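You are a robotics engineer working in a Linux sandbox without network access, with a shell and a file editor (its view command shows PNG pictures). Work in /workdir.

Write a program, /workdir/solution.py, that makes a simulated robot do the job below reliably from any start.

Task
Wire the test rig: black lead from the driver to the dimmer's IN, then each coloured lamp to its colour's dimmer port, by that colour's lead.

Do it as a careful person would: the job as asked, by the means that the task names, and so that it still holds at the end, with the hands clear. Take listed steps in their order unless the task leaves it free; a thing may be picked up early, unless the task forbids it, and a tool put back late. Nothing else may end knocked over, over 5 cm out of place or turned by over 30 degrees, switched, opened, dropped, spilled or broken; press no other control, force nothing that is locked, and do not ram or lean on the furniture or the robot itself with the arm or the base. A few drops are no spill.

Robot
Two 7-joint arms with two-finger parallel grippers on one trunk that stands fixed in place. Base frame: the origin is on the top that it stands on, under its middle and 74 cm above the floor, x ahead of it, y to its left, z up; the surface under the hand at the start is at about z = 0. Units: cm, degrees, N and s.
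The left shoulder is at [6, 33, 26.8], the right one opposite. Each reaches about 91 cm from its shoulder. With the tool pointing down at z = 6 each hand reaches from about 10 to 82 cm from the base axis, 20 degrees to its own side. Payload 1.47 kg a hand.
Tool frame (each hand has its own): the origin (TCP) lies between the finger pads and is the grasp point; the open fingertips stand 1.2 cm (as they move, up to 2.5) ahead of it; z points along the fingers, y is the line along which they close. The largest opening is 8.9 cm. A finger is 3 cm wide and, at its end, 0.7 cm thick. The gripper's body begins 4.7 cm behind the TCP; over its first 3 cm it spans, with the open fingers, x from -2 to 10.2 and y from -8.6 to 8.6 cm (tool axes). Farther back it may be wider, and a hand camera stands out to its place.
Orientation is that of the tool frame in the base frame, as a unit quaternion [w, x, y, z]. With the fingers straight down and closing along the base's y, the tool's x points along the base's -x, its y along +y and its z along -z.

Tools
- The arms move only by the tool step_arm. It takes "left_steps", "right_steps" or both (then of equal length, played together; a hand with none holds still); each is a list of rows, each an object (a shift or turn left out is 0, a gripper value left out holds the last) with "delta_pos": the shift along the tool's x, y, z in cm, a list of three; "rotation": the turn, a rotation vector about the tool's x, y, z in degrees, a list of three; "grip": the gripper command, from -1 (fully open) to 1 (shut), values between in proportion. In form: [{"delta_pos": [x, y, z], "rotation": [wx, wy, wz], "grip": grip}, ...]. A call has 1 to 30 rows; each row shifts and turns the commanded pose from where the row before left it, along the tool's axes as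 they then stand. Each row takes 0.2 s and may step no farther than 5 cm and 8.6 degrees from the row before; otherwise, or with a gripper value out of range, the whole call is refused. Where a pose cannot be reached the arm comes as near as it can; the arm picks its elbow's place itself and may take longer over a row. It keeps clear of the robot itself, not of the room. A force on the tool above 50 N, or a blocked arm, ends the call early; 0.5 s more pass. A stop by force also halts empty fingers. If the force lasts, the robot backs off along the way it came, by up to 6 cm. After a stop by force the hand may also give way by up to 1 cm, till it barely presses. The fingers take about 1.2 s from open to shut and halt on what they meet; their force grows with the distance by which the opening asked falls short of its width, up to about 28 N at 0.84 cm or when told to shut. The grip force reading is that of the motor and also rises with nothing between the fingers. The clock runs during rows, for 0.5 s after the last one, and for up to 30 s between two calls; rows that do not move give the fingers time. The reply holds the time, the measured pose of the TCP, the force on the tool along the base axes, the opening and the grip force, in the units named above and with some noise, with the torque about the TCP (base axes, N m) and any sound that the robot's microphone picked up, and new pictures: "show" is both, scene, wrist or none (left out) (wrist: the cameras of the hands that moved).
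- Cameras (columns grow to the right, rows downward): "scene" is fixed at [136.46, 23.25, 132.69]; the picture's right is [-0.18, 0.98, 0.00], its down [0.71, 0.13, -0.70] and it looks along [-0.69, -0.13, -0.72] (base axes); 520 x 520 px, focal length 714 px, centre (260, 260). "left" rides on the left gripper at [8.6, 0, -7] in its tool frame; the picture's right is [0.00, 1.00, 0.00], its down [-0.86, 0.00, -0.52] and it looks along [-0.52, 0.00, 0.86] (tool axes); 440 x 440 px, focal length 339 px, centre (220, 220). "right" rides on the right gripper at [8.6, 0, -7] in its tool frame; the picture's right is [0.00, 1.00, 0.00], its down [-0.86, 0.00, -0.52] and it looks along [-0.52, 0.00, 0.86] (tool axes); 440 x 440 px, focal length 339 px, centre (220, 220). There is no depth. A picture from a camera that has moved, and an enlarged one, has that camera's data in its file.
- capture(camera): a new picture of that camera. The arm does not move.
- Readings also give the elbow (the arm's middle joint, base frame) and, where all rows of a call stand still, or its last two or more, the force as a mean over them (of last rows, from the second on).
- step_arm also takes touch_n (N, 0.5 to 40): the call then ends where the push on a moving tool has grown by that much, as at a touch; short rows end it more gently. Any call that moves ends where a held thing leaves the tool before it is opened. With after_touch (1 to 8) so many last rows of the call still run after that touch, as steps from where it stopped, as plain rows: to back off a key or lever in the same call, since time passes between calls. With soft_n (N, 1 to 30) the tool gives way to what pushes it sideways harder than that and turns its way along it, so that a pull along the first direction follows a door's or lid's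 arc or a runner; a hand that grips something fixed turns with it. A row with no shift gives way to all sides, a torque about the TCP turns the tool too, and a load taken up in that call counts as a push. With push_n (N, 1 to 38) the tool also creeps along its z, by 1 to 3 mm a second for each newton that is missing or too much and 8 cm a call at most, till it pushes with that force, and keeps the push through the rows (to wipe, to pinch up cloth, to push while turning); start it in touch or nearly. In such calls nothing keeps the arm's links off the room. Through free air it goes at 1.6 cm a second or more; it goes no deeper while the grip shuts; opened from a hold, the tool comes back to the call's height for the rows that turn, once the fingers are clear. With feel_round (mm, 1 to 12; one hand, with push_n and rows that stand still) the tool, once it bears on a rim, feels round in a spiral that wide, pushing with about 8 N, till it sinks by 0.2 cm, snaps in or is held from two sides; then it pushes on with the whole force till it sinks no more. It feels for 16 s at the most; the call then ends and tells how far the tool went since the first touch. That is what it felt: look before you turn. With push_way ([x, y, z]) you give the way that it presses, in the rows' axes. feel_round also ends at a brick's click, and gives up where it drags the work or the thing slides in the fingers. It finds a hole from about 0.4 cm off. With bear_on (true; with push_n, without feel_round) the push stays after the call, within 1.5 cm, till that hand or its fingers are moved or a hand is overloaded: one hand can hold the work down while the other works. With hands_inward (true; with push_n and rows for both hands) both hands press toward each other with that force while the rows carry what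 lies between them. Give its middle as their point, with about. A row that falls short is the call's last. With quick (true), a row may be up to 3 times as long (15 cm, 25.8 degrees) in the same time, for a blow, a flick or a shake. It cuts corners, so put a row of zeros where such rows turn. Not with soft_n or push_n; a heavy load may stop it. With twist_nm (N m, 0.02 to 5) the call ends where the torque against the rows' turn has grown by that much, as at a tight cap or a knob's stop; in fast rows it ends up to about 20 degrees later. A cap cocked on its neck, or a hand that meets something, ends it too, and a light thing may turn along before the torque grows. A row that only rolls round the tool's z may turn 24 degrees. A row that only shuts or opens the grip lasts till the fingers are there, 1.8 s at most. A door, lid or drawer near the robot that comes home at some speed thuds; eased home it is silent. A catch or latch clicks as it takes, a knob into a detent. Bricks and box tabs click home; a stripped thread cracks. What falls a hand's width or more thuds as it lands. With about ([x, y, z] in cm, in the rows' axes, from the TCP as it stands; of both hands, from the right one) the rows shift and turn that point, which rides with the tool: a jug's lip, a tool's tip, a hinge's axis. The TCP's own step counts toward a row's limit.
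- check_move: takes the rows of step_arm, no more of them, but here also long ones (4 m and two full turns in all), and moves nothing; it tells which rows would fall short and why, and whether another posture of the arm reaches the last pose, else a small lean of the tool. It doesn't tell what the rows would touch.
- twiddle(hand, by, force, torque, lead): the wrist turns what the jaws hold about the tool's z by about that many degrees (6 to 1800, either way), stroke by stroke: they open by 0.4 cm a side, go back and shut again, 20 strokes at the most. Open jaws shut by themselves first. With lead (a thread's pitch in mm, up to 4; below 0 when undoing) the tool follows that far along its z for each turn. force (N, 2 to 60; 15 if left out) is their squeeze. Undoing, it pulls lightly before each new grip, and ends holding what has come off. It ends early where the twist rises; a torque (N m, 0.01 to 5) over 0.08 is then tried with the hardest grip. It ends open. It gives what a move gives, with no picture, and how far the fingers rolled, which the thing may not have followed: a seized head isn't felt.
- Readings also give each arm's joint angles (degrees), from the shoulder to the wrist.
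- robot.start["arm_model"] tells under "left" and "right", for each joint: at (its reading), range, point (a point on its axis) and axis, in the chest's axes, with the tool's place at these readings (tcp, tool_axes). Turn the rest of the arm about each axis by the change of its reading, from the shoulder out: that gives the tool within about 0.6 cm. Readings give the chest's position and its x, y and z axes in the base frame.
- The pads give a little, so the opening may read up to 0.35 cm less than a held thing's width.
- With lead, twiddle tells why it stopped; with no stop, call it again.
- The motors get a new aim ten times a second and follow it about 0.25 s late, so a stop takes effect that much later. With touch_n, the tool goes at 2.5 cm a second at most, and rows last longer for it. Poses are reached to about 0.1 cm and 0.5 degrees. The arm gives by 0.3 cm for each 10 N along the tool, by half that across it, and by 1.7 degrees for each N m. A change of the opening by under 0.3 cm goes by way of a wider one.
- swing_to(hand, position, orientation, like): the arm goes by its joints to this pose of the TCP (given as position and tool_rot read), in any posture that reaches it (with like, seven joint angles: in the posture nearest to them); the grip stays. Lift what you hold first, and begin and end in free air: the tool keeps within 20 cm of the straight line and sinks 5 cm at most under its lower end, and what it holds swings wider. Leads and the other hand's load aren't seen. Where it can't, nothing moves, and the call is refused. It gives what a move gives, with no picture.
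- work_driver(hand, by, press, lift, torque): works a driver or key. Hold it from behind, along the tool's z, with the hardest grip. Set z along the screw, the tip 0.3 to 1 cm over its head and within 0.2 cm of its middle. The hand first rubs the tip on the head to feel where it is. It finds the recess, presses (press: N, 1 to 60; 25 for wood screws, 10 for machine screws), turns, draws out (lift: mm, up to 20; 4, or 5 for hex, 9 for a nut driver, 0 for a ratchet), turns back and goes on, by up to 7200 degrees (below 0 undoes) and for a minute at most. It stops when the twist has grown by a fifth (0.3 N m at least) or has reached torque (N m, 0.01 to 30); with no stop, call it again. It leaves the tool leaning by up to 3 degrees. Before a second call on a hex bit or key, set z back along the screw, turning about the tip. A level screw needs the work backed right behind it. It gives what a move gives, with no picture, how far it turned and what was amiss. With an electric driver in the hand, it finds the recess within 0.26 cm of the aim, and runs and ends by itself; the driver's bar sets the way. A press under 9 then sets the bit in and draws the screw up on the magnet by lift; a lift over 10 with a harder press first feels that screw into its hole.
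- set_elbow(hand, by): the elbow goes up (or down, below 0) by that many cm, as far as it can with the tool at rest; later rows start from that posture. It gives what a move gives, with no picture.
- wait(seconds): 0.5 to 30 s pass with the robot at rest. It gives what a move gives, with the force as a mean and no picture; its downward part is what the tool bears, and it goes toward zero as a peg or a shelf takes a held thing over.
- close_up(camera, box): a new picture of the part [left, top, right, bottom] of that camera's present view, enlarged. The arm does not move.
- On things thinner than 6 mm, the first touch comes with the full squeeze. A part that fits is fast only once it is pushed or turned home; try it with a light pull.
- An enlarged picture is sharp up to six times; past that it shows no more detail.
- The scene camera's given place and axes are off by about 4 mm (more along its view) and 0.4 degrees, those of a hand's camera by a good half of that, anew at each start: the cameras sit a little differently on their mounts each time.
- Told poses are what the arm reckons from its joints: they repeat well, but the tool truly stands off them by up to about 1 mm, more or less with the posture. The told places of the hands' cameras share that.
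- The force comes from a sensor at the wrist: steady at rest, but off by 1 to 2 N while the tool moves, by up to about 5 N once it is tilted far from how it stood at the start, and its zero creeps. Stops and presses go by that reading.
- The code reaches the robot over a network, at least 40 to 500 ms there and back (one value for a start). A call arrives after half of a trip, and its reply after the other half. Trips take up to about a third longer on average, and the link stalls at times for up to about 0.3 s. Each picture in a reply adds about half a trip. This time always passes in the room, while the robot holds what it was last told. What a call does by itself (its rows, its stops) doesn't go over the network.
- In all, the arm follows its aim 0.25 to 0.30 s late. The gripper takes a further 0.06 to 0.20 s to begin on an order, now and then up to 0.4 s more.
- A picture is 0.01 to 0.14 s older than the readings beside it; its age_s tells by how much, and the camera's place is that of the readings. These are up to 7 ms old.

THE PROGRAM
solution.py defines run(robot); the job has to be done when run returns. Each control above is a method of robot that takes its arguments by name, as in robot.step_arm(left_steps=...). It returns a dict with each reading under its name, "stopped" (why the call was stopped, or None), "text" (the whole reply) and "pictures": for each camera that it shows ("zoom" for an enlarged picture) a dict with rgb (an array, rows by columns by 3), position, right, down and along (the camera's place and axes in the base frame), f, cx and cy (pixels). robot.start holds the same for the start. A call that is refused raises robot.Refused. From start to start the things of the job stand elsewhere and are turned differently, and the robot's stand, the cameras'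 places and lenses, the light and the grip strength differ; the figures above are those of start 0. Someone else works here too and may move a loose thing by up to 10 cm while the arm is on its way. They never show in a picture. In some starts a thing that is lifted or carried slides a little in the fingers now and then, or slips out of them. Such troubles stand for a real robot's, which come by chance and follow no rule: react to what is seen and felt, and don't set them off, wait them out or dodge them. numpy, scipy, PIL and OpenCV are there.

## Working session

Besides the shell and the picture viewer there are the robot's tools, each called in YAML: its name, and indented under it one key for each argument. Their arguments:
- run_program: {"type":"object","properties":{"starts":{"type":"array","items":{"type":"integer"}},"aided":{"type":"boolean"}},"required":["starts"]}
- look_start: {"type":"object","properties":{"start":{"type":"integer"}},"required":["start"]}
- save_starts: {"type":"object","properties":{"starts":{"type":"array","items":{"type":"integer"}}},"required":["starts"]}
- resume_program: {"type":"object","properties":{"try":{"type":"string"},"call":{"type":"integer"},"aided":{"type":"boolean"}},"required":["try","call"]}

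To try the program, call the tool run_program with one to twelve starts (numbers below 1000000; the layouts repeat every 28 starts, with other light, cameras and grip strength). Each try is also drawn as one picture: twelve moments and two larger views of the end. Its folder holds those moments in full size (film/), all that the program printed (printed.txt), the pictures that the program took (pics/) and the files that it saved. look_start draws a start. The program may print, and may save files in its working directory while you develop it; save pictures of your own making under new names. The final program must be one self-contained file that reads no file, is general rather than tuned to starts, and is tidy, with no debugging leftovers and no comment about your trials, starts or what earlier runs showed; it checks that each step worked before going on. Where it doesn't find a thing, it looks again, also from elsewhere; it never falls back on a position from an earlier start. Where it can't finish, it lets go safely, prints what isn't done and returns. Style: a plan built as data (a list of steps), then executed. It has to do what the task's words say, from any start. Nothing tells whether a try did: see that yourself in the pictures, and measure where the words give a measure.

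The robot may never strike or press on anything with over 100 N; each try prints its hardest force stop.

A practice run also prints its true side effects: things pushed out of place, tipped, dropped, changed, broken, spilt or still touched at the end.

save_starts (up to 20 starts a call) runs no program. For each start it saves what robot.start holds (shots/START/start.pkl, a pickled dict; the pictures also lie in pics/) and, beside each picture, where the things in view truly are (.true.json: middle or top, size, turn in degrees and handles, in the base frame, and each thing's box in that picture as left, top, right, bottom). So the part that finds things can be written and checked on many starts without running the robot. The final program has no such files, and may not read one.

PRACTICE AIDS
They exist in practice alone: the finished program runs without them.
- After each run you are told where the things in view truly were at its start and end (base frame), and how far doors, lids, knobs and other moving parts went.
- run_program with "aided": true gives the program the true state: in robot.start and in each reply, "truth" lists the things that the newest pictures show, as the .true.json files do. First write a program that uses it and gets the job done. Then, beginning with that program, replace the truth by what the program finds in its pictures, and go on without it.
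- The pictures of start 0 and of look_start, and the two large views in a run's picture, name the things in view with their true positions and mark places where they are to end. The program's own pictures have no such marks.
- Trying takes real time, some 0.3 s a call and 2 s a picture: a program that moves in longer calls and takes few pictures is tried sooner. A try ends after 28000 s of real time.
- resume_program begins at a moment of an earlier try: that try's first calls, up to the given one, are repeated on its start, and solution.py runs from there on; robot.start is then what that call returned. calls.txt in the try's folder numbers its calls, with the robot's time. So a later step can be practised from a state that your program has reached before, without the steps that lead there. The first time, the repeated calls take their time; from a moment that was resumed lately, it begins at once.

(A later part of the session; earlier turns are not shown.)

run_program:
  starts: [700001,700002,700003,700005,700006,700008,700010,700011,700013]

```text
start 700001: the program ran to its end; ended at 335 s after 218 calls; force stops 0; side effects: none; picture: runs/026_start700001/film.png
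truly, at the start (base frame, cm): blue lead middle [43.2, 18.6, 0.2]; blue plug middle [46.6, -0.6, 0.7], turned -63.0 degrees; blue plug middle [39.8, 37.8, 0.7], turned 112.0 degrees; black lead middle [42.1, -0.9, 0.2]; black plug middle [44.4, -20.3, 0.7], turned -65.0 degrees; black plug middle [39.7, 18.4, 0.7], turned 114.0 degrees; yellow lead middle [36.0, 4.6, 0.2]; yellow plug middle [35.6, -21.4, 0.7], turned -90.0 degrees; yellow plug middle [36.2, 30.6, 0.7], turned 110.0 degrees; red lead middle [31.5, 7.0, 0.2]; red plug middle [32.1, -19.0, 0.7], turned -95.0 degrees; red plug middle [30.7, 33.0, 0.7], turned 89.0 degrees
truly, at the end (base frame, cm): blue lead middle [35.6, 18.2, 2.2]; blue plug middle [25.6, 12.2, 4.3], turned -160.0 degrees; blue plug middle [25.6, 24.5, 4.3], turned 166.0 degrees; black lead middle [35.5, -8.5, 2.2]; black plug middle [25.6, -15.0, 4.3], turned -145.0 degrees; black plug middle [25.6, -2.2, 4.3], turned 165.0 degrees; yellow lead middle [35.7, 20.0, 1.8]; yellow plug middle [25.6, 2.6, 4.3], turned -178.0 degrees; yellow plug middle [25.6, 37.5, 4.2], turned -170.0 degrees; red lead middle [35.8, -10.1, 1.7]; red plug middle [25.6, -27.5, 4.2], turned 95.0 degrees; red plug middle [25.6, 7.4, 4.3], turned 167.0 degrees
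The rig is wired.

start 700002: the program ran to its end; ended at 438 s after 267 calls; force stops 0; side effects: none; picture: runs/026_start700002/film.png
truly, at the start (base frame, cm): blue lead middle [35.7, 17.4, 0.2]; blue plug middle [32.5, -1.8, 0.7], turned -97.0 degrees; blue plug middle [38.9, 36.6, 0.7], turned 100.0 degrees; black lead middle [41.0, -3.2, 0.2]; black plug middle [40.4, -22.6, 0.7], turned -82.0 degrees; black plug middle [41.9, 16.2, 0.7], turned 110.0 degrees; yellow lead middle [34.9, 10.9, 0.3]; yellow plug middle [42.4, -13.7, 0.7], turned -71.0 degrees; yellow plug middle [29.5, 36.0, 0.7], turned 58.0 degrees; red lead middle [29.5, -1.9, 0.2]; red plug middle [28.0, -27.9, 0.7], turned -117.0 degrees; red plug middle [30.9, 24.0, 0.7], turned 104.0 degrees
truly, at the end (base frame, cm): blue lead middle [35.6, 18.2, 2.2]; blue plug middle [25.6, 12.2, 4.3], turned 163.0 degrees; blue plug middle [25.6, 24.5, 4.3], turned 173.0 degrees; black lead middle [35.5, -7.3, 2.0]; black plug middle [25.6, -14.9, 4.2], turned -72.0 degrees; black plug middle [25.6, -2.2, 4.2], turned -59.0 degrees; yellow lead middle [35.8, 19.8, 1.7]; yellow plug middle [25.6, 2.6, 4.3], turned 179.0 degrees; yellow plug middle [25.6, 37.5, 4.2], turned 113.0 degrees; red lead middle [35.2, -11.1, 1.5]; red plug middle [25.6, -27.5, 4.3], turned -154.0 degrees; red plug middle [25.6, 7.4, 4.3], turned -166.0 degrees
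The rig is wired.

start 700003: the program ran to its end; ended at 368 s after 228 calls; force stops 0; side effects: none; picture: runs/026_start700003/film.png
truly, at the start (base frame, cm): blue lead middle [39.6, 21.3, 0.2]; blue plug middle [42.6, 2.0, 0.7], turned -64.0 degrees; blue plug middle [36.5, 40.5, 0.7], turned 112.0 degrees; black lead middle [44.9, 2.7, 0.2]; black plug middle [43.3, -16.7, 0.7], turned -76.0 degrees; black plug middle [46.4, 22.1, 0.7], turned 102.0 degrees; yellow lead middle [36.5, -1.0, 0.2]; yellow plug middle [37.1, -27.0, 0.7], turned -88.0 degrees; yellow plug middle [35.9, 24.9, 0.7], turned 112.0 degrees; red lead middle [30.7, -3.4, 0.2]; red plug middle [29.4, -29.3, 0.7], turned -99.0 degrees; red plug middle [31.9, 22.6, 0.7], turned 85.0 degrees
truly, at the end (base frame, cm): blue lead middle [35.6, 18.1, 2.2]; blue plug middle [25.6, 12.2, 4.3], turned 154.0 degrees; blue plug middle [25.6, 24.5, 4.3], turned 172.0 degrees; black lead middle [35.2, -7.3, 2.1]; black plug middle [25.6, -15.0, 4.2], turned 132.0 degrees; black plug middle [25.6, -2.1, 4.2], turned -110.0 degrees; yellow lead middle [35.8, 19.9, 1.7]; yellow plug middle [25.6, 2.6, 4.3], turned 176.0 degrees; yellow plug middle [25.6, 37.5, 4.2], turned 117.0 degrees; red lead middle [35.8, -10.0, 1.7]; red plug middle [25.6, -27.5, 4.3], turned 155.0 degrees; red plug middle [25.6, 7.4, 4.3], turned 154.0 degrees
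The rig is wired.

start 700005: the program ran to its end; ended at 540 s after 289 calls; force stops 0; side effects: none; picture: runs/026_start700005/film.png
truly, at the start (base frame, cm): blue lead middle [43.4, 3.5, 0.4]; blue plug middle [41.7, -15.9, 0.8], turned -97.0 degrees; blue plug middle [43.9, 22.9, 0.7], turned -5.0 degrees; black lead middle [41.8, -7.0, 0.2]; black plug middle [46.4, -26.0, 0.7], turned -59.0 degrees; black plug middle [36.9, 11.8, 0.7], turned 106.0 degrees; yellow lead middle [37.7, 5.6, 0.2]; yellow plug middle [32.8, -19.8, 0.7], turned -106.0 degrees; yellow plug middle [40.9, 31.3, 0.7], turned 110.0 degrees; red lead middle [33.0, -2.0, 0.3]; red plug middle [36.5, -27.5, 0.7], turned -167.0 degrees; red plug middle [30.4, 23.8, 0.7], turned 127.0 degrees
truly, at the end (base frame, cm): blue lead middle [35.4, 17.0, 2.2]; blue plug middle [25.6, 12.2, 4.3], turned -159.0 degrees; blue plug middle [25.6, 24.4, 4.2], turned 118.0 degrees; black lead middle [35.4, -6.4, 2.1]; black plug middle [25.7, -14.8, 4.2], turned -70.0 degrees; black plug middle [25.6, -2.1, 4.2], turned -72.0 degrees; yellow lead middle [35.9, 20.0, 1.5]; yellow plug middle [25.6, 2.6, 4.2], turned -83.0 degrees; yellow plug middle [25.6, 37.5, 4.2], turned 117.0 degrees; red lead middle [35.7, -9.7, 1.6]; red plug middle [25.6, -27.5, 4.2], turned -145.0 degrees; red plug middle [25.6, 7.4, 4.1], turned 7.0 degrees
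The rig is wired.

start 700006: the program ran to its end; ended at 463 s after 243 calls; force stops 0; side effects: none; picture: runs/026_start700006/film.png
truly, at the start (base frame, cm): blue lead middle [46.1, 9.6, 0.2]; blue plug middle [46.9, -9.9, 0.7], turned -71.0 degrees; blue plug middle [45.3, 29.0, 0.7], turned 105.0 degrees; black lead middle [41.5, 0.0, 0.2]; black plug middle [45.3, -19.1, 0.7], turned -60.0 degrees; black plug middle [37.6, 19.1, 0.7], turned 118.0 degrees; yellow lead middle [36.8, 4.1, 0.2]; yellow plug middle [39.7, -21.7, 0.7], turned -82.0 degrees; yellow plug middle [33.8, 29.9, 0.7], turned 117.0 degrees; red lead middle [27.6, 11.4, 0.2]; red plug middle [27.9, -14.6, 0.7], turned -95.0 degrees; red plug middle [27.2, 37.3, 0.7], turned 89.0 degrees
truly, at the end (base frame, cm): blue lead middle [35.6, 18.2, 2.2]; blue plug middle [25.6, 12.2, 4.3], turned -171.0 degrees; blue plug middle [25.6, 24.5, 4.3], turned -161.0 degrees; black lead middle [35.5, -8.5, 2.1]; black plug middle [25.6, -15.0, 4.2], turned -128.0 degrees; black plug middle [25.6, -2.2, 4.3], turned -167.0 degrees; yellow lead middle [35.7, 19.9, 1.7]; yellow plug middle [25.6, 2.6, 4.3], turned -164.0 degrees; yellow plug middle [25.6, 37.5, 4.2], turned 152.0 degrees; red lead middle [35.8, -10.1, 1.9]; red plug middle [25.6, -27.5, 4.3], turned -165.0 degrees; red plug middle [25.6, 7.4, 4.3], turned -180.0 degrees
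The rig is wired.

start 700008: the program ran to its end; ended at 487 s after 306 calls; force stops 0; side effects: none; picture: runs/026_start700008/film.png
truly, at the start (base frame, cm): blue lead middle [44.1, 16.1, 0.2]; blue plug middle [44.5, -3.3, 0.7], turned -72.0 degrees; blue plug middle [43.6, 35.6, 0.7], turned 104.0 degrees; black lead middle [41.2, -3.7, 0.2]; black plug middle [40.6, -23.2, 0.7], turned -73.0 degrees; black plug middle [41.8, 15.8, 0.7], turned 105.0 degrees; yellow lead middle [27.6, 12.9, 0.2]; yellow plug middle [27.1, -13.1, 0.7], turned -90.0 degrees; yellow plug middle [27.9, 38.9, 0.7], turned 110.0 degrees; red lead middle [30.9, -1.4, 0.2]; red plug middle [29.5, -27.3, 0.7], turned -99.0 degrees; red plug middle [32.1, 24.6, 0.7], turned 85.0 degrees
truly, at the end (base frame, cm): blue lead middle [35.6, 18.1, 2.2]; blue plug middle [25.6, 12.2, 4.3], turned 174.0 degrees; blue plug middle [25.6, 24.5, 4.3], turned -177.0 degrees; black lead middle [35.5, -8.8, 2.3]; black plug middle [25.6, -15.0, 4.3], turned 161.0 degrees; black plug middle [25.6, -2.2, 4.3], turned 170.0 degrees; yellow lead middle [35.8, 19.9, 1.7]; yellow plug middle [25.6, 2.6, 4.3], turned 141.0 degrees; yellow plug middle [25.6, 37.5, 4.2], turned 166.0 degrees; red lead middle [35.8, -10.0, 1.7]; red plug middle [25.6, -27.5, 4.3], turned 176.0 degrees; red plug middle [25.6, 7.4, 4.3], turned 171.0 degrees
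The rig is wired.

start 700010: the program ran to its end; ended at 375 s after 215 calls; force stops 0; side effects: none; picture: runs/026_start700010/film.png
truly, at the start (base frame, cm): blue lead middle [44.5, 2.4, 0.2]; blue plug middle [45.6, -17.0, 0.7], turned -70.0 degrees; blue plug middle [43.4, 21.9, 0.7], turned 106.0 degrees; black lead middle [42.7, -5.0, 0.2]; black plug middle [44.8, -24.4, 0.7], turned -65.0 degrees; black plug middle [40.6, 14.3, 0.7], turned 113.0 degrees; yellow lead middle [35.1, 10.0, 0.2]; yellow plug middle [33.2, -15.9, 0.7], turned -93.0 degrees; yellow plug middle [36.9, 35.9, 0.7], turned 106.0 degrees; red lead middle [31.3, 1.9, 0.2]; red plug middle [31.3, -24.1, 0.7], turned -96.0 degrees; red plug middle [31.3, 27.9, 0.7], turned 88.0 degrees
truly, at the end (base frame, cm): blue lead middle [35.6, 18.1, 2.2]; blue plug middle [25.6, 12.2, 4.3], turned -168.0 degrees; blue plug middle [25.6, 24.5, 4.3], turned -148.0 degrees; black lead middle [33.9, -4.7, 3.4]; black plug middle [25.6, -15.0, 4.3], turned 171.0 degrees; black plug middle [25.6, -2.1, 4.2], turned -151.0 degrees; yellow lead middle [35.2, 18.9, 1.8]; yellow plug middle [25.6, 2.6, 4.3], turned 176.0 degrees; yellow plug middle [25.6, 37.5, 4.3], turned 165.0 degrees; red lead middle [35.7, -10.2, 1.6]; red plug middle [25.6, -27.5, 4.3], turned 169.0 degrees; red plug middle [25.6, 7.4, 4.3], turned 156.0 degrees
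The rig is wired.

start 700011: the program ran to its end; ended at 424 s after 239 calls; force stops 0; side effects: none; picture: runs/026_start700011/film.png
truly, at the start (base frame, cm): blue lead middle [37.1, 18.4, 0.2]; blue plug middle [33.2, -0.6, 0.7], turned -89.0 degrees; blue plug middle [42.2, 37.0, 0.7], turned 78.0 degrees; black lead middle [37.5, 2.2, 0.4]; black plug middle [37.8, -16.8, 0.7], turned -21.0 degrees; black plug middle [41.9, 21.1, 0.7], turned -22.0 degrees; yellow lead middle [38.1, 5.4, 0.3]; yellow plug middle [41.7, -20.1, 0.7], turned -115.0 degrees; yellow plug middle [36.1, 31.0, 0.7], turned 165.0 degrees; red lead middle [33.0, -2.5, 0.2]; red plug middle [36.4, -28.2, 0.7], turned -87.0 degrees; red plug middle [29.8, 23.3, 0.7], turned 97.0 degrees
truly, at the end (base frame, cm): blue lead middle [35.6, 18.3, 2.2]; blue plug middle [25.6, 12.2, 4.3], turned -166.0 degrees; blue plug middle [25.6, 24.5, 4.3], turned -160.0 degrees; black lead middle [35.5, -8.8, 2.2]; black plug middle [25.6, -15.0, 4.3], turned 161.0 degrees; black plug middle [25.6, -2.2, 4.3], turned -169.0 degrees; yellow lead middle [35.7, 20.1, 1.8]; yellow plug middle [25.6, 2.6, 4.3], turned 137.0 degrees; yellow plug middle [25.6, 37.5, 4.2], turned -175.0 degrees; red lead middle [35.3, -10.9, 1.5]; red plug middle [25.6, -27.5, 4.3], turned 168.0 degrees; red plug middle [25.6, 7.4, 4.3], turned -169.0 degrees
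The rig is wired.

start 700013: the program ran to its end; ended at 338 s after 220 calls; force stops 0; side effects: none; picture: runs/026_start700013/film.png
truly, at the start (base frame, cm): blue lead middle [39.1, 6.9, 0.3]; blue plug middle [33.9, -11.6, 0.7], turned -115.0 degrees; blue plug middle [41.0, 26.3, 0.7], turned 59.0 degrees; black lead middle [37.9, -11.3, 0.2]; black plug middle [39.3, -30.8, 0.7], turned -61.0 degrees; black plug middle [36.1, 8.1, 0.7], turned 130.0 degrees; yellow lead middle [39.3, 3.3, 0.4]; yellow plug middle [42.4, -22.3, 0.7], turned -48.0 degrees; yellow plug middle [35.4, 29.0, 0.7], turned 114.0 degrees; red lead middle [32.4, -6.8, 0.2]; red plug middle [32.9, -32.7, 0.7], turned -97.0 degrees; red plug middle [31.7, 19.2, 0.7], turned 91.0 degrees
truly, at the end (base frame, cm): blue lead middle [35.6, 12.8, 2.2]; blue plug middle [25.6, 7.2, 4.3], turned 174.0 degrees; blue plug middle [25.6, 19.5, 4.2], turned 145.0 degrees; black lead middle [35.2, -13.2, 2.2]; black plug middle [25.6, -20.0, 4.3], turned 152.0 degrees; black plug middle [25.6, -7.2, 4.3], turned 160.0 degrees; yellow lead middle [35.7, 15.0, 1.7]; yellow plug middle [25.6, -2.4, 4.3], turned -174.0 degrees; yellow plug middle [25.6, 32.5, 4.2], turned 161.0 degrees; red lead middle [35.4, -15.3, 1.5]; red plug middle [25.6, -32.5, 4.3], turned -154.0 degrees; red plug middle [25.6, 2.4, 4.3], turned 157.0 degrees
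The rig is wired.
```

```bash
cd /workdir; md5sum solution.py final_v1.txt; ls runs | tail -3
```

```text
281c5aa63ef86b8765220a82c05e846a  solution.py
281c5aa63ef86b8765220a82c05e846a  final_v1.txt
026_start700010
026_start700011
026_start700013
```

run_program:
  starts: [700014,700016,700017,700019,700021,700023,700024,700026,700027]

```text
start 700014: the program ran to its end; ended at 411 s after 257 calls; force stops 0; side effects: none; picture: runs/027_start700014/film.png
truly, at the start (base frame, cm): blue lead middle [38.0, 14.9, 0.2]; blue plug middle [37.1, -4.5, 0.7], turned -76.0 degrees; blue plug middle [39.0, 34.3, 0.7], turned 100.0 degrees; black lead middle [40.0, 5.6, 0.5]; black plug middle [42.1, -13.7, 0.7], turned -34.0 degrees; black plug middle [35.2, 24.3, 0.8], turned 113.0 degrees; yellow lead middle [39.3, 4.7, 0.2]; yellow plug middle [35.1, -20.8, 0.7], turned -103.0 degrees; yellow plug middle [43.2, 30.3, 0.7], turned 96.0 degrees; red lead middle [30.2, -2.1, 0.2]; red plug middle [32.9, -27.9, 0.7], turned -90.0 degrees; red plug middle [27.4, 23.7, 0.7], turned 94.0 degrees
truly, at the end (base frame, cm): blue lead middle [35.6, 18.1, 2.1]; blue plug middle [25.6, 12.2, 4.3], turned -176.0 degrees; blue plug middle [25.6, 24.5, 4.2], turned 170.0 degrees; black lead middle [35.5, -8.1, 2.1]; black plug middle [25.6, -15.0, 4.3], turned 151.0 degrees; black plug middle [25.6, -2.2, 4.3], turned -150.0 degrees; yellow lead middle [35.9, 20.0, 1.9]; yellow plug middle [25.6, 2.6, 4.3], turned -165.0 degrees; yellow plug middle [25.6, 37.5, 4.2], turned 145.0 degrees; red lead middle [35.3, -10.5, 1.5]; red plug middle [25.6, -27.5, 4.3], turned 175.0 degrees; red plug middle [25.6, 7.4, 4.3], turned 178.0 degrees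; round joiner middle [37.8, -44.0, 1.1], turned 90.0 degrees
The rig is wired.

start 700016: the program ran to its end; ended at 1275 s after 696 calls; force stops 0; side effects: none; picture: runs/027_start700016/film.png
truly, at the start (base frame, cm): blue lead middle [41.7, 11.6, 0.2]; blue plug middle [43.5, -7.8, 0.7], turned -68.0 degrees; blue plug middle [39.8, 30.9, 0.7], turned 108.0 degrees; black lead middle [32.2, -14.1, 0.2]; black plug middle [29.5, -33.1, 0.7], turned -80.0 degrees; black plug middle [37.2, 4.5, 0.7], turned 78.0 degrees; yellow lead middle [34.3, 8.0, 0.3]; yellow plug middle [35.0, -17.9, 0.7], turned -143.0 degrees; yellow plug middle [33.9, 33.9, 0.7], turned 122.0 degrees; red lead middle [28.3, 14.4, 0.2]; red plug middle [28.7, -11.6, 0.7], turned -95.0 degrees; red plug middle [27.8, 40.4, 0.7], turned 89.0 degrees
truly, at the end (base frame, cm): blue lead middle [33.5, 14.5, 2.4]; blue plug middle [25.6, 12.2, 4.1], turned -9.0 degrees; blue plug middle [25.6, 24.5, 4.2], turned 113.0 degrees; black lead middle [34.6, -10.8, 2.3]; black plug middle [25.6, -15.0, 4.1], turned 44.0 degrees; black plug middle [25.5, -2.2, 4.2], turned 84.0 degrees; yellow lead middle [35.6, 20.4, 1.7]; yellow plug middle [25.6, 2.6, 4.3], turned 153.0 degrees; yellow plug middle [25.5, 37.5, 4.2], turned 120.0 degrees; red lead middle [35.1, -8.6, 1.7]; red plug middle [25.6, -27.5, 4.3], turned 151.0 degrees; red plug middle [25.6, 7.4, 4.3], turned 171.0 degrees
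The rig is wired.

start 700017: the program ran to its end; ended at 427 s after 257 calls; force stops 0; side effects: none; picture: runs/027_start700017/film.png
truly, at the start (base frame, cm): blue lead middle [45.3, 16.4, 0.2]; blue plug middle [46.3, -3.0, 0.7], turned -70.0 degrees; blue plug middle [44.4, 35.9, 0.7], turned 105.0 degrees; black lead middle [37.7, 6.6, 0.2]; black plug middle [37.7, -12.8, 0.7], turned -72.0 degrees; black plug middle [37.6, 26.1, 0.7], turned 107.0 degrees; yellow lead middle [29.0, 12.8, 0.2]; yellow plug middle [27.9, -13.2, 0.7], turned -91.0 degrees; yellow plug middle [30.0, 38.7, 0.7], turned 108.0 degrees; red lead middle [31.1, -5.0, 0.2]; red plug middle [29.9, -30.9, 0.7], turned -99.0 degrees; red plug middle [32.2, 20.9, 0.7], turned 85.0 degrees
truly, at the end (base frame, cm): blue lead middle [35.7, 18.2, 2.2]; blue plug middle [25.7, 12.2, 4.3], turned -173.0 degrees; blue plug middle [25.6, 24.5, 4.3], turned -150.0 degrees; black lead middle [34.0, -4.9, 3.3]; black plug middle [25.6, -15.0, 4.3], turned -164.0 degrees; black plug middle [25.6, -2.1, 4.3], turned -151.0 degrees; yellow lead middle [35.2, 18.7, 1.8]; yellow plug middle [25.6, 2.6, 4.3], turned 174.0 degrees; yellow plug middle [25.6, 37.5, 4.2], turned 155.0 degrees; red lead middle [35.6, -10.4, 1.6]; red plug middle [25.6, -27.5, 4.3], turned -139.0 degrees; red plug middle [25.6, 7.4, 4.3], turned -179.0 degrees; round joiner middle [37.8, -44.0, 1.1], turned 90.0 degrees
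The rig is wired.

start 700019: the program ran to its end; ended at 382 s after 219 calls; force stops 0; side effects: none; picture: runs/027_start700019/film.png
truly, at the start (base frame, cm): blue lead middle [43.3, 11.7, 0.2]; blue plug middle [46.8, -7.1, 0.7], turned -62.0 degrees; blue plug middle [38.2, 30.4, 0.7], turned 122.0 degrees; black lead middle [44.3, -1.4, 0.4]; black plug middle [45.2, -20.9, 0.7], turned -112.0 degrees; black plug middle [43.1, 17.9, 0.7], turned 102.0 degrees; yellow lead middle [32.4, 15.1, 0.2]; yellow plug middle [35.0, -10.7, 0.7], turned -86.0 degrees; yellow plug middle [29.7, 41.0, 0.7], turned 129.0 degrees; red lead middle [29.2, 3.8, 0.3]; red plug middle [27.0, -22.1, 0.7], turned -178.0 degrees; red plug middle [30.3, 29.7, 0.9], turned -175.0 degrees
truly, at the end (base frame, cm): blue lead middle [35.6, 18.1, 2.2]; blue plug middle [25.6, 12.2, 4.3], turned -144.0 degrees; blue plug middle [25.6, 24.5, 4.3], turned -162.0 degrees; black lead middle [33.9, -4.7, 3.2]; black plug middle [25.6, -15.0, 4.3], turned 174.0 degrees; black plug middle [25.6, -2.1, 4.3], turned -141.0 degrees; yellow lead middle [35.3, 19.0, 1.7]; yellow plug middle [25.6, 2.6, 4.3], turned 178.0 degrees; yellow plug middle [25.6, 37.5, 4.3], turned -121.0 degrees; red lead middle [35.7, -10.4, 1.6]; red plug middle [25.6, -27.5, 4.3], turned 134.0 degrees; red plug middle [25.6, 7.4, 4.3], turned 169.0 degrees
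The rig is wired.

start 700021: the program ran to its end; ended at 400 s after 233 calls; force stops 0; side effects: none; picture: runs/027_start700021/film.png
truly, at the start (base frame, cm): blue lead middle [45.3, 15.7, 0.2]; blue plug middle [47.3, -3.7, 0.7], turned -67.0 degrees; blue plug middle [43.3, 35.0, 0.7], turned 108.0 degrees; black lead middle [35.4, 1.7, 0.4]; black plug middle [40.1, -17.1, 0.7], turned -37.0 degrees; black plug middle [28.3, 19.7, 0.8], turned 117.0 degrees; yellow lead middle [32.8, 1.9, 0.2]; yellow plug middle [35.3, -23.2, 0.7], turned -74.0 degrees; yellow plug middle [34.5, 27.6, 0.7], turned 99.0 degrees; red lead middle [29.7, 3.5, 0.2]; red plug middle [30.6, -22.5, 0.7], turned -94.0 degrees; red plug middle [28.9, 29.4, 0.7], turned 82.0 degrees
truly, at the end (base frame, cm): blue lead middle [35.6, 18.2, 2.2]; blue plug middle [25.6, 12.2, 4.3], turned 172.0 degrees; blue plug middle [25.6, 24.5, 4.3], turned 169.0 degrees; black lead middle [33.8, -4.5, 3.1]; black plug middle [25.6, -15.0, 4.3], turned -166.0 degrees; black plug middle [25.7, -2.0, 4.2], turned -107.0 degrees; yellow lead middle [35.3, 19.1, 1.8]; yellow plug middle [25.6, 2.6, 4.3], turned 173.0 degrees; yellow plug middle [25.6, 37.5, 4.3], turned 172.0 degrees; red lead middle [35.7, -10.3, 1.6]; red plug middle [25.6, -27.5, 4.3], turned 146.0 degrees; red plug middle [25.6, 7.4, 4.3], turned -178.0 degrees
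The rig is wired.

start 700023: the program ran to its end; ended at 408 s after 243 calls; force stops 0; side effects: none; picture: runs/027_start700023/film.png
truly, at the start (base frame, cm): blue lead middle [44.3, 13.2, 0.2]; blue plug middle [44.8, -6.3, 0.7], turned -71.0 degrees; blue plug middle [43.7, 32.7, 0.7], turned 104.0 degrees; black lead middle [35.8, -13.8, 0.4]; black plug middle [34.3, -33.1, 0.7], turned -107.0 degrees; black plug middle [40.3, 5.0, 0.7], turned 80.0 degrees; yellow lead middle [35.7, 5.9, 0.2]; yellow plug middle [36.8, -19.6, 0.7], turned -76.0 degrees; yellow plug middle [34.4, 31.6, 0.7], turned 107.0 degrees; red lead middle [29.0, -0.1, 0.2]; red plug middle [28.8, -26.0, 0.7], turned -97.0 degrees; red plug middle [29.1, 25.9, 0.7], turned 88.0 degrees
truly, at the end (base frame, cm): blue lead middle [35.6, 13.2, 2.2]; blue plug middle [25.6, 7.2, 4.3], turned -155.0 degrees; blue plug middle [25.6, 19.5, 4.3], turned -155.0 degrees; black lead middle [35.6, -13.5, 2.3]; black plug middle [25.6, -20.0, 4.3], turned 163.0 degrees; black plug middle [25.6, -7.2, 4.3], turned 174.0 degrees; yellow lead middle [35.7, 15.0, 1.8]; yellow plug middle [25.6, -2.4, 4.3], turned -179.0 degrees; yellow plug middle [25.6, 32.5, 4.2], turned -141.0 degrees; red lead middle [35.8, -15.1, 1.7]; red plug middle [25.6, -32.5, 4.3], turned 129.0 degrees; red plug middle [25.6, 2.4, 4.3], turned -175.0 degrees
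The rig is wired.

start 700024: the program ran to its end; ended at 506 s after 272 calls; force stops 0; side effects: none; picture: runs/027_start700024/film.png
truly, at the start (base frame, cm): blue lead middle [40.6, 1.8, 0.2]; blue plug middle [37.2, -17.4, 0.7], turned -89.0 degrees; blue plug middle [44.1, 20.9, 0.7], turned 92.0 degrees; black lead middle [43.8, -8.0, 0.3]; black plug middle [46.2, -27.3, 0.7], turned -137.0 degrees; black plug middle [41.2, 11.3, 0.9], turned -173.0 degrees; yellow lead middle [32.2, 10.2, 0.2]; yellow plug middle [28.5, -15.5, 0.7], turned -97.0 degrees; yellow plug middle [35.9, 35.9, 0.7], turned 102.0 degrees; red lead middle [34.4, -4.1, 0.2]; red plug middle [29.4, -29.6, 0.7], turned -107.0 degrees; red plug middle [39.2, 21.4, 0.7], turned 77.0 degrees; round joiner middle [37.8, -49.0, 1.1], turned 90.0 degrees; dimmer cover middle [30.3, -51.5, 0.8], turned 90.0 degrees
truly, at the end (base frame, cm): blue lead middle [35.6, 12.8, 2.1]; blue plug middle [25.6, 7.2, 4.2], turned -153.0 degrees; blue plug middle [25.6, 19.5, 4.2], turned -148.0 degrees; black lead middle [35.4, -13.1, 2.1]; black plug middle [25.6, -20.0, 4.2], turned 140.0 degrees; black plug middle [25.6, -7.2, 4.3], turned -163.0 degrees; yellow lead middle [35.8, 15.2, 1.6]; yellow plug middle [25.6, -2.4, 4.2], turned 101.0 degrees; yellow plug middle [25.6, 32.5, 4.2], turned 133.0 degrees; red lead middle [36.0, -15.1, 2.1]; red plug middle [25.6, -32.5, 4.2], turned 133.0 degrees; red plug middle [25.6, 2.3, 4.1], turned 8.0 degrees; round joiner middle [37.8, -49.0, 1.1], turned 90.0 degrees
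The rig is wired.

start 700026: the program ran to its end; ended at 410 s after 255 calls; force stops 0; side effects: none; picture: runs/027_start700026/film.png
truly, at the start (base frame, cm): blue lead middle [40.9, 10.5, 0.2]; blue plug middle [41.8, -8.9, 0.7], turned -73.0 degrees; blue plug middle [39.9, 30.0, 0.7], turned 109.0 degrees; black lead middle [36.2, -7.8, 0.7]; black plug middle [34.8, -27.3, 0.7], turned -179.0 degrees; black plug middle [37.2, 11.7, 0.7], turned 177.0 degrees; yellow lead middle [37.3, 0.3, 0.2]; yellow plug middle [39.8, -25.5, 0.7], turned -89.0 degrees; yellow plug middle [34.4, 26.1, 0.7], turned 111.0 degrees; red lead middle [30.9, -3.1, 0.2]; red plug middle [31.0, -29.0, 0.7], turned -96.0 degrees; red plug middle [30.7, 22.9, 0.7], turned 88.0 degrees
truly, at the end (base frame, cm): blue lead middle [35.6, 18.1, 2.2]; blue plug middle [25.5, 12.2, 4.3], turned -178.0 degrees; blue plug middle [25.6, 24.5, 4.3], turned 175.0 degrees; black lead middle [35.6, -8.3, 2.7]; black plug middle [25.6, -15.0, 4.2], turned 90.0 degrees; black plug middle [25.6, -2.2, 4.1], turned -90.0 degrees; yellow lead middle [35.7, 20.0, 1.7]; yellow plug middle [25.6, 2.6, 4.3], turned -162.0 degrees; yellow plug middle [25.6, 37.5, 4.2], turned 135.0 degrees; red lead middle [35.8, -10.1, 1.7]; red plug middle [25.6, -27.5, 4.3], turned -148.0 degrees; red plug middle [25.6, 7.4, 4.3], turned 174.0 degrees
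The rig is wired.

start 700027: the program ran to its end; ended at 509 s after 253 calls; force stops 0; side effects: none; picture: runs/027_start700027/film.png
truly, at the start (base frame, cm): blue lead middle [44.7, 16.0, 0.3]; blue plug middle [42.3, -3.4, 0.8], turned -101.0 degrees; blue plug middle [46.7, 35.4, 0.7], turned 89.0 degrees; black lead middle [43.3, -0.6, 0.2]; black plug middle [45.7, -19.9, 0.7], turned -61.0 degrees; black plug middle [40.5, 18.7, 0.7], turned 118.0 degrees; yellow lead middle [32.1, -5.6, 0.2]; yellow plug middle [31.1, -31.5, 0.7], turned -91.0 degrees; yellow plug middle [33.1, 20.4, 0.7], turned 108.0 degrees; red lead middle [28.2, 4.2, 0.2]; red plug middle [27.1, -21.7, 0.7], turned -98.0 degrees; red plug middle [29.1, 30.2, 0.7], turned 86.0 degrees
truly, at the end (base frame, cm): blue lead middle [35.6, 18.2, 2.2]; blue plug middle [25.6, 12.2, 4.3], turned -167.0 degrees; blue plug middle [25.6, 24.5, 4.3], turned -145.0 degrees; black lead middle [33.7, -5.4, 1.7]; black plug middle [25.6, -15.0, 4.2], turned 112.0 degrees; black plug middle [25.6, -2.1, 4.2], turned -67.0 degrees; yellow lead middle [34.6, 19.0, 1.4]; yellow plug middle [25.6, 2.6, 4.3], turned 170.0 degrees; yellow plug middle [25.6, 37.5, 4.2], turned 154.0 degrees; red lead middle [34.6, -8.7, 2.0]; red plug middle [25.6, -27.4, 4.3], turned 179.0 degrees; red plug middle [25.6, 7.4, 4.3], turned 179.0 degrees; round joiner middle [37.8, -44.0, 1.1], turned 90.0 degrees
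The rig is wired.
```

View /workdir/runs/027_start700016/film.png

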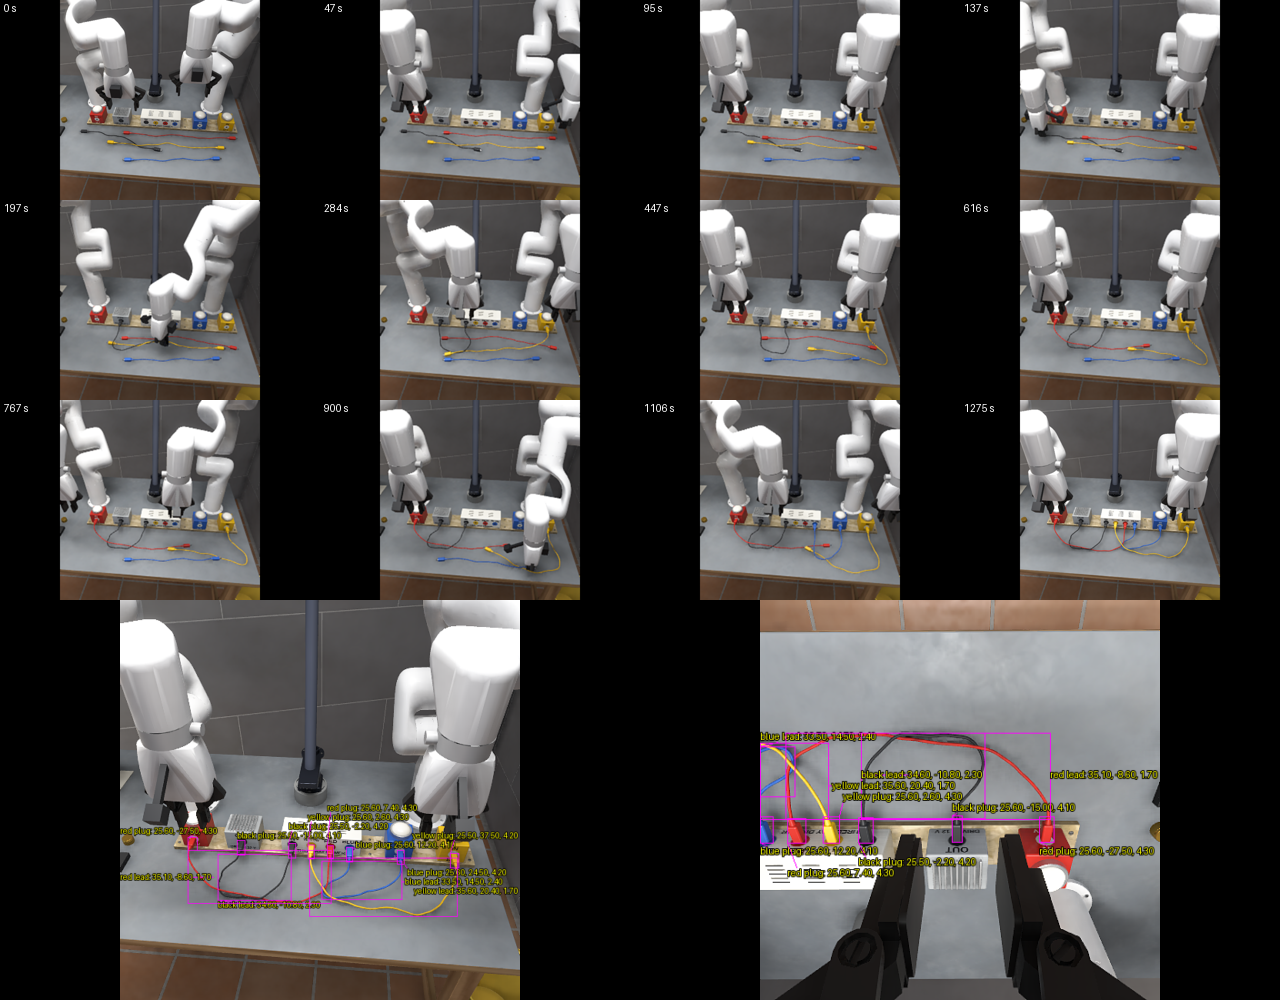

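```bash
cd /workdir; ls runs/027_start700016/pics | wc -l; ls runs/027_start700016/pics | sed -n '1,6p;$p'; cat runs/027_start700016/pics/$(ls runs/027_start700016/pics | grep json | sed -n 20p) | head -c 500
```

```text
576
000_left.json
000_left.png
000_right.json
000_right.png
000_scene.json
000_scene.png
754_right.png
{"position": [28.15, 33.18, 20.14], "right": [-1.0, 0.0011, 0.0042], "down": [0.0031, 0.8542, 0.5199], "along": [-0.003, 0.5199, -0.8542], "f": 338.7, "cx": 220.0, "cy": 220.0, "age_s": 0.042}
```

```bash
cd /workdir && md5sum solution.py final_v1.txt && wc -l solution.py && grep -n -i -E "truth|LOG|TAG|open\(|pickle|imwrite|\.save\(|start0|trial" solution.py | head -20; ls
```

```text
281c5aa63ef86b8765220a82c05e846a  solution.py
281c5aa63ef86b8765220a82c05e846a  final_v1.txt
1431 solution.py
104:    light = np.mean([np.log(np.float32(p["rgb"]).max(2) + 25) for p in pictures], 0)
258:            trials = np.vstack([best + steps, best - steps])
259:            scores = [score(trial) for trial in trials]
262:            best, top = trials[np.argmax(scores)], max(scores)
343:        grey = cv2.morphologyEx(np.uint8(grey & (value > 0.62 * np.median(value[grey]))), cv2.MORPH_OPEN, disk(2))
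355:        glossy = cv2.morphologyEx(darkness, cv2.MORPH_CLOSE, disk(7))
424:        solids = {colour: cv2.morphologyEx(np.uint8(self.masks[colour] > 0.5), cv2.MORPH_OPEN, disk(1)) for colour in HUES}
425:        solids = {colour: cv2.morphologyEx(solid, cv2.MORPH_CLOSE, disk(4)) for colour, solid in solids.items()}
427:        free = cv2.morphologyEx(dark * (1 - cv2.dilate(coloured, disk(5))), cv2.MORPH_OPEN, disk(1))
439:        return np.max(solids, 0), np.max([cv2.morphologyEx(solid, cv2.MORPH_OPEN, disk(5)) for solid in solids], 0)
748:    slope = np.linalg.norm(np.gradient(np.log(rgb + 25), axis=0), axis=2)
755:        doubt = 0.05 * np.log1p((((holds - prior) / [0.5, 0.12, 3.0]) ** 2).sum(1))
861:    def open(self, hand, opening):
1148:                    arms.open(hand, grasp.width + 0.2)
1160:            arms.open(hand, min(arms.opening(hand) + play, FULL_OPENING))
allhover.py
build.sh
cal.py
calls.py
collect.py
depth.py
ed.py
ends.py
ev.sh
events.py
face.py
final.sh
final_v1.txt
held.py
held2.py
kin.py
lg.sh
lgstat.py
lib0.py
lm.py
mont.py
near.pkl
ortho.py
pic.py
pics
rest.pkl
rim2.py
rimtest.py
runs
score.py
shots
slides.py
solution.py
src
src_019
start0
story.py
tc.py
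tc2.py
tc3.py
tdark.py
th.py
th2.py
tl.py
tlead.py
tocc.py
tother.py
tp.py
track.py
tri.py
ts.py
tshift.py
v
why.py
```

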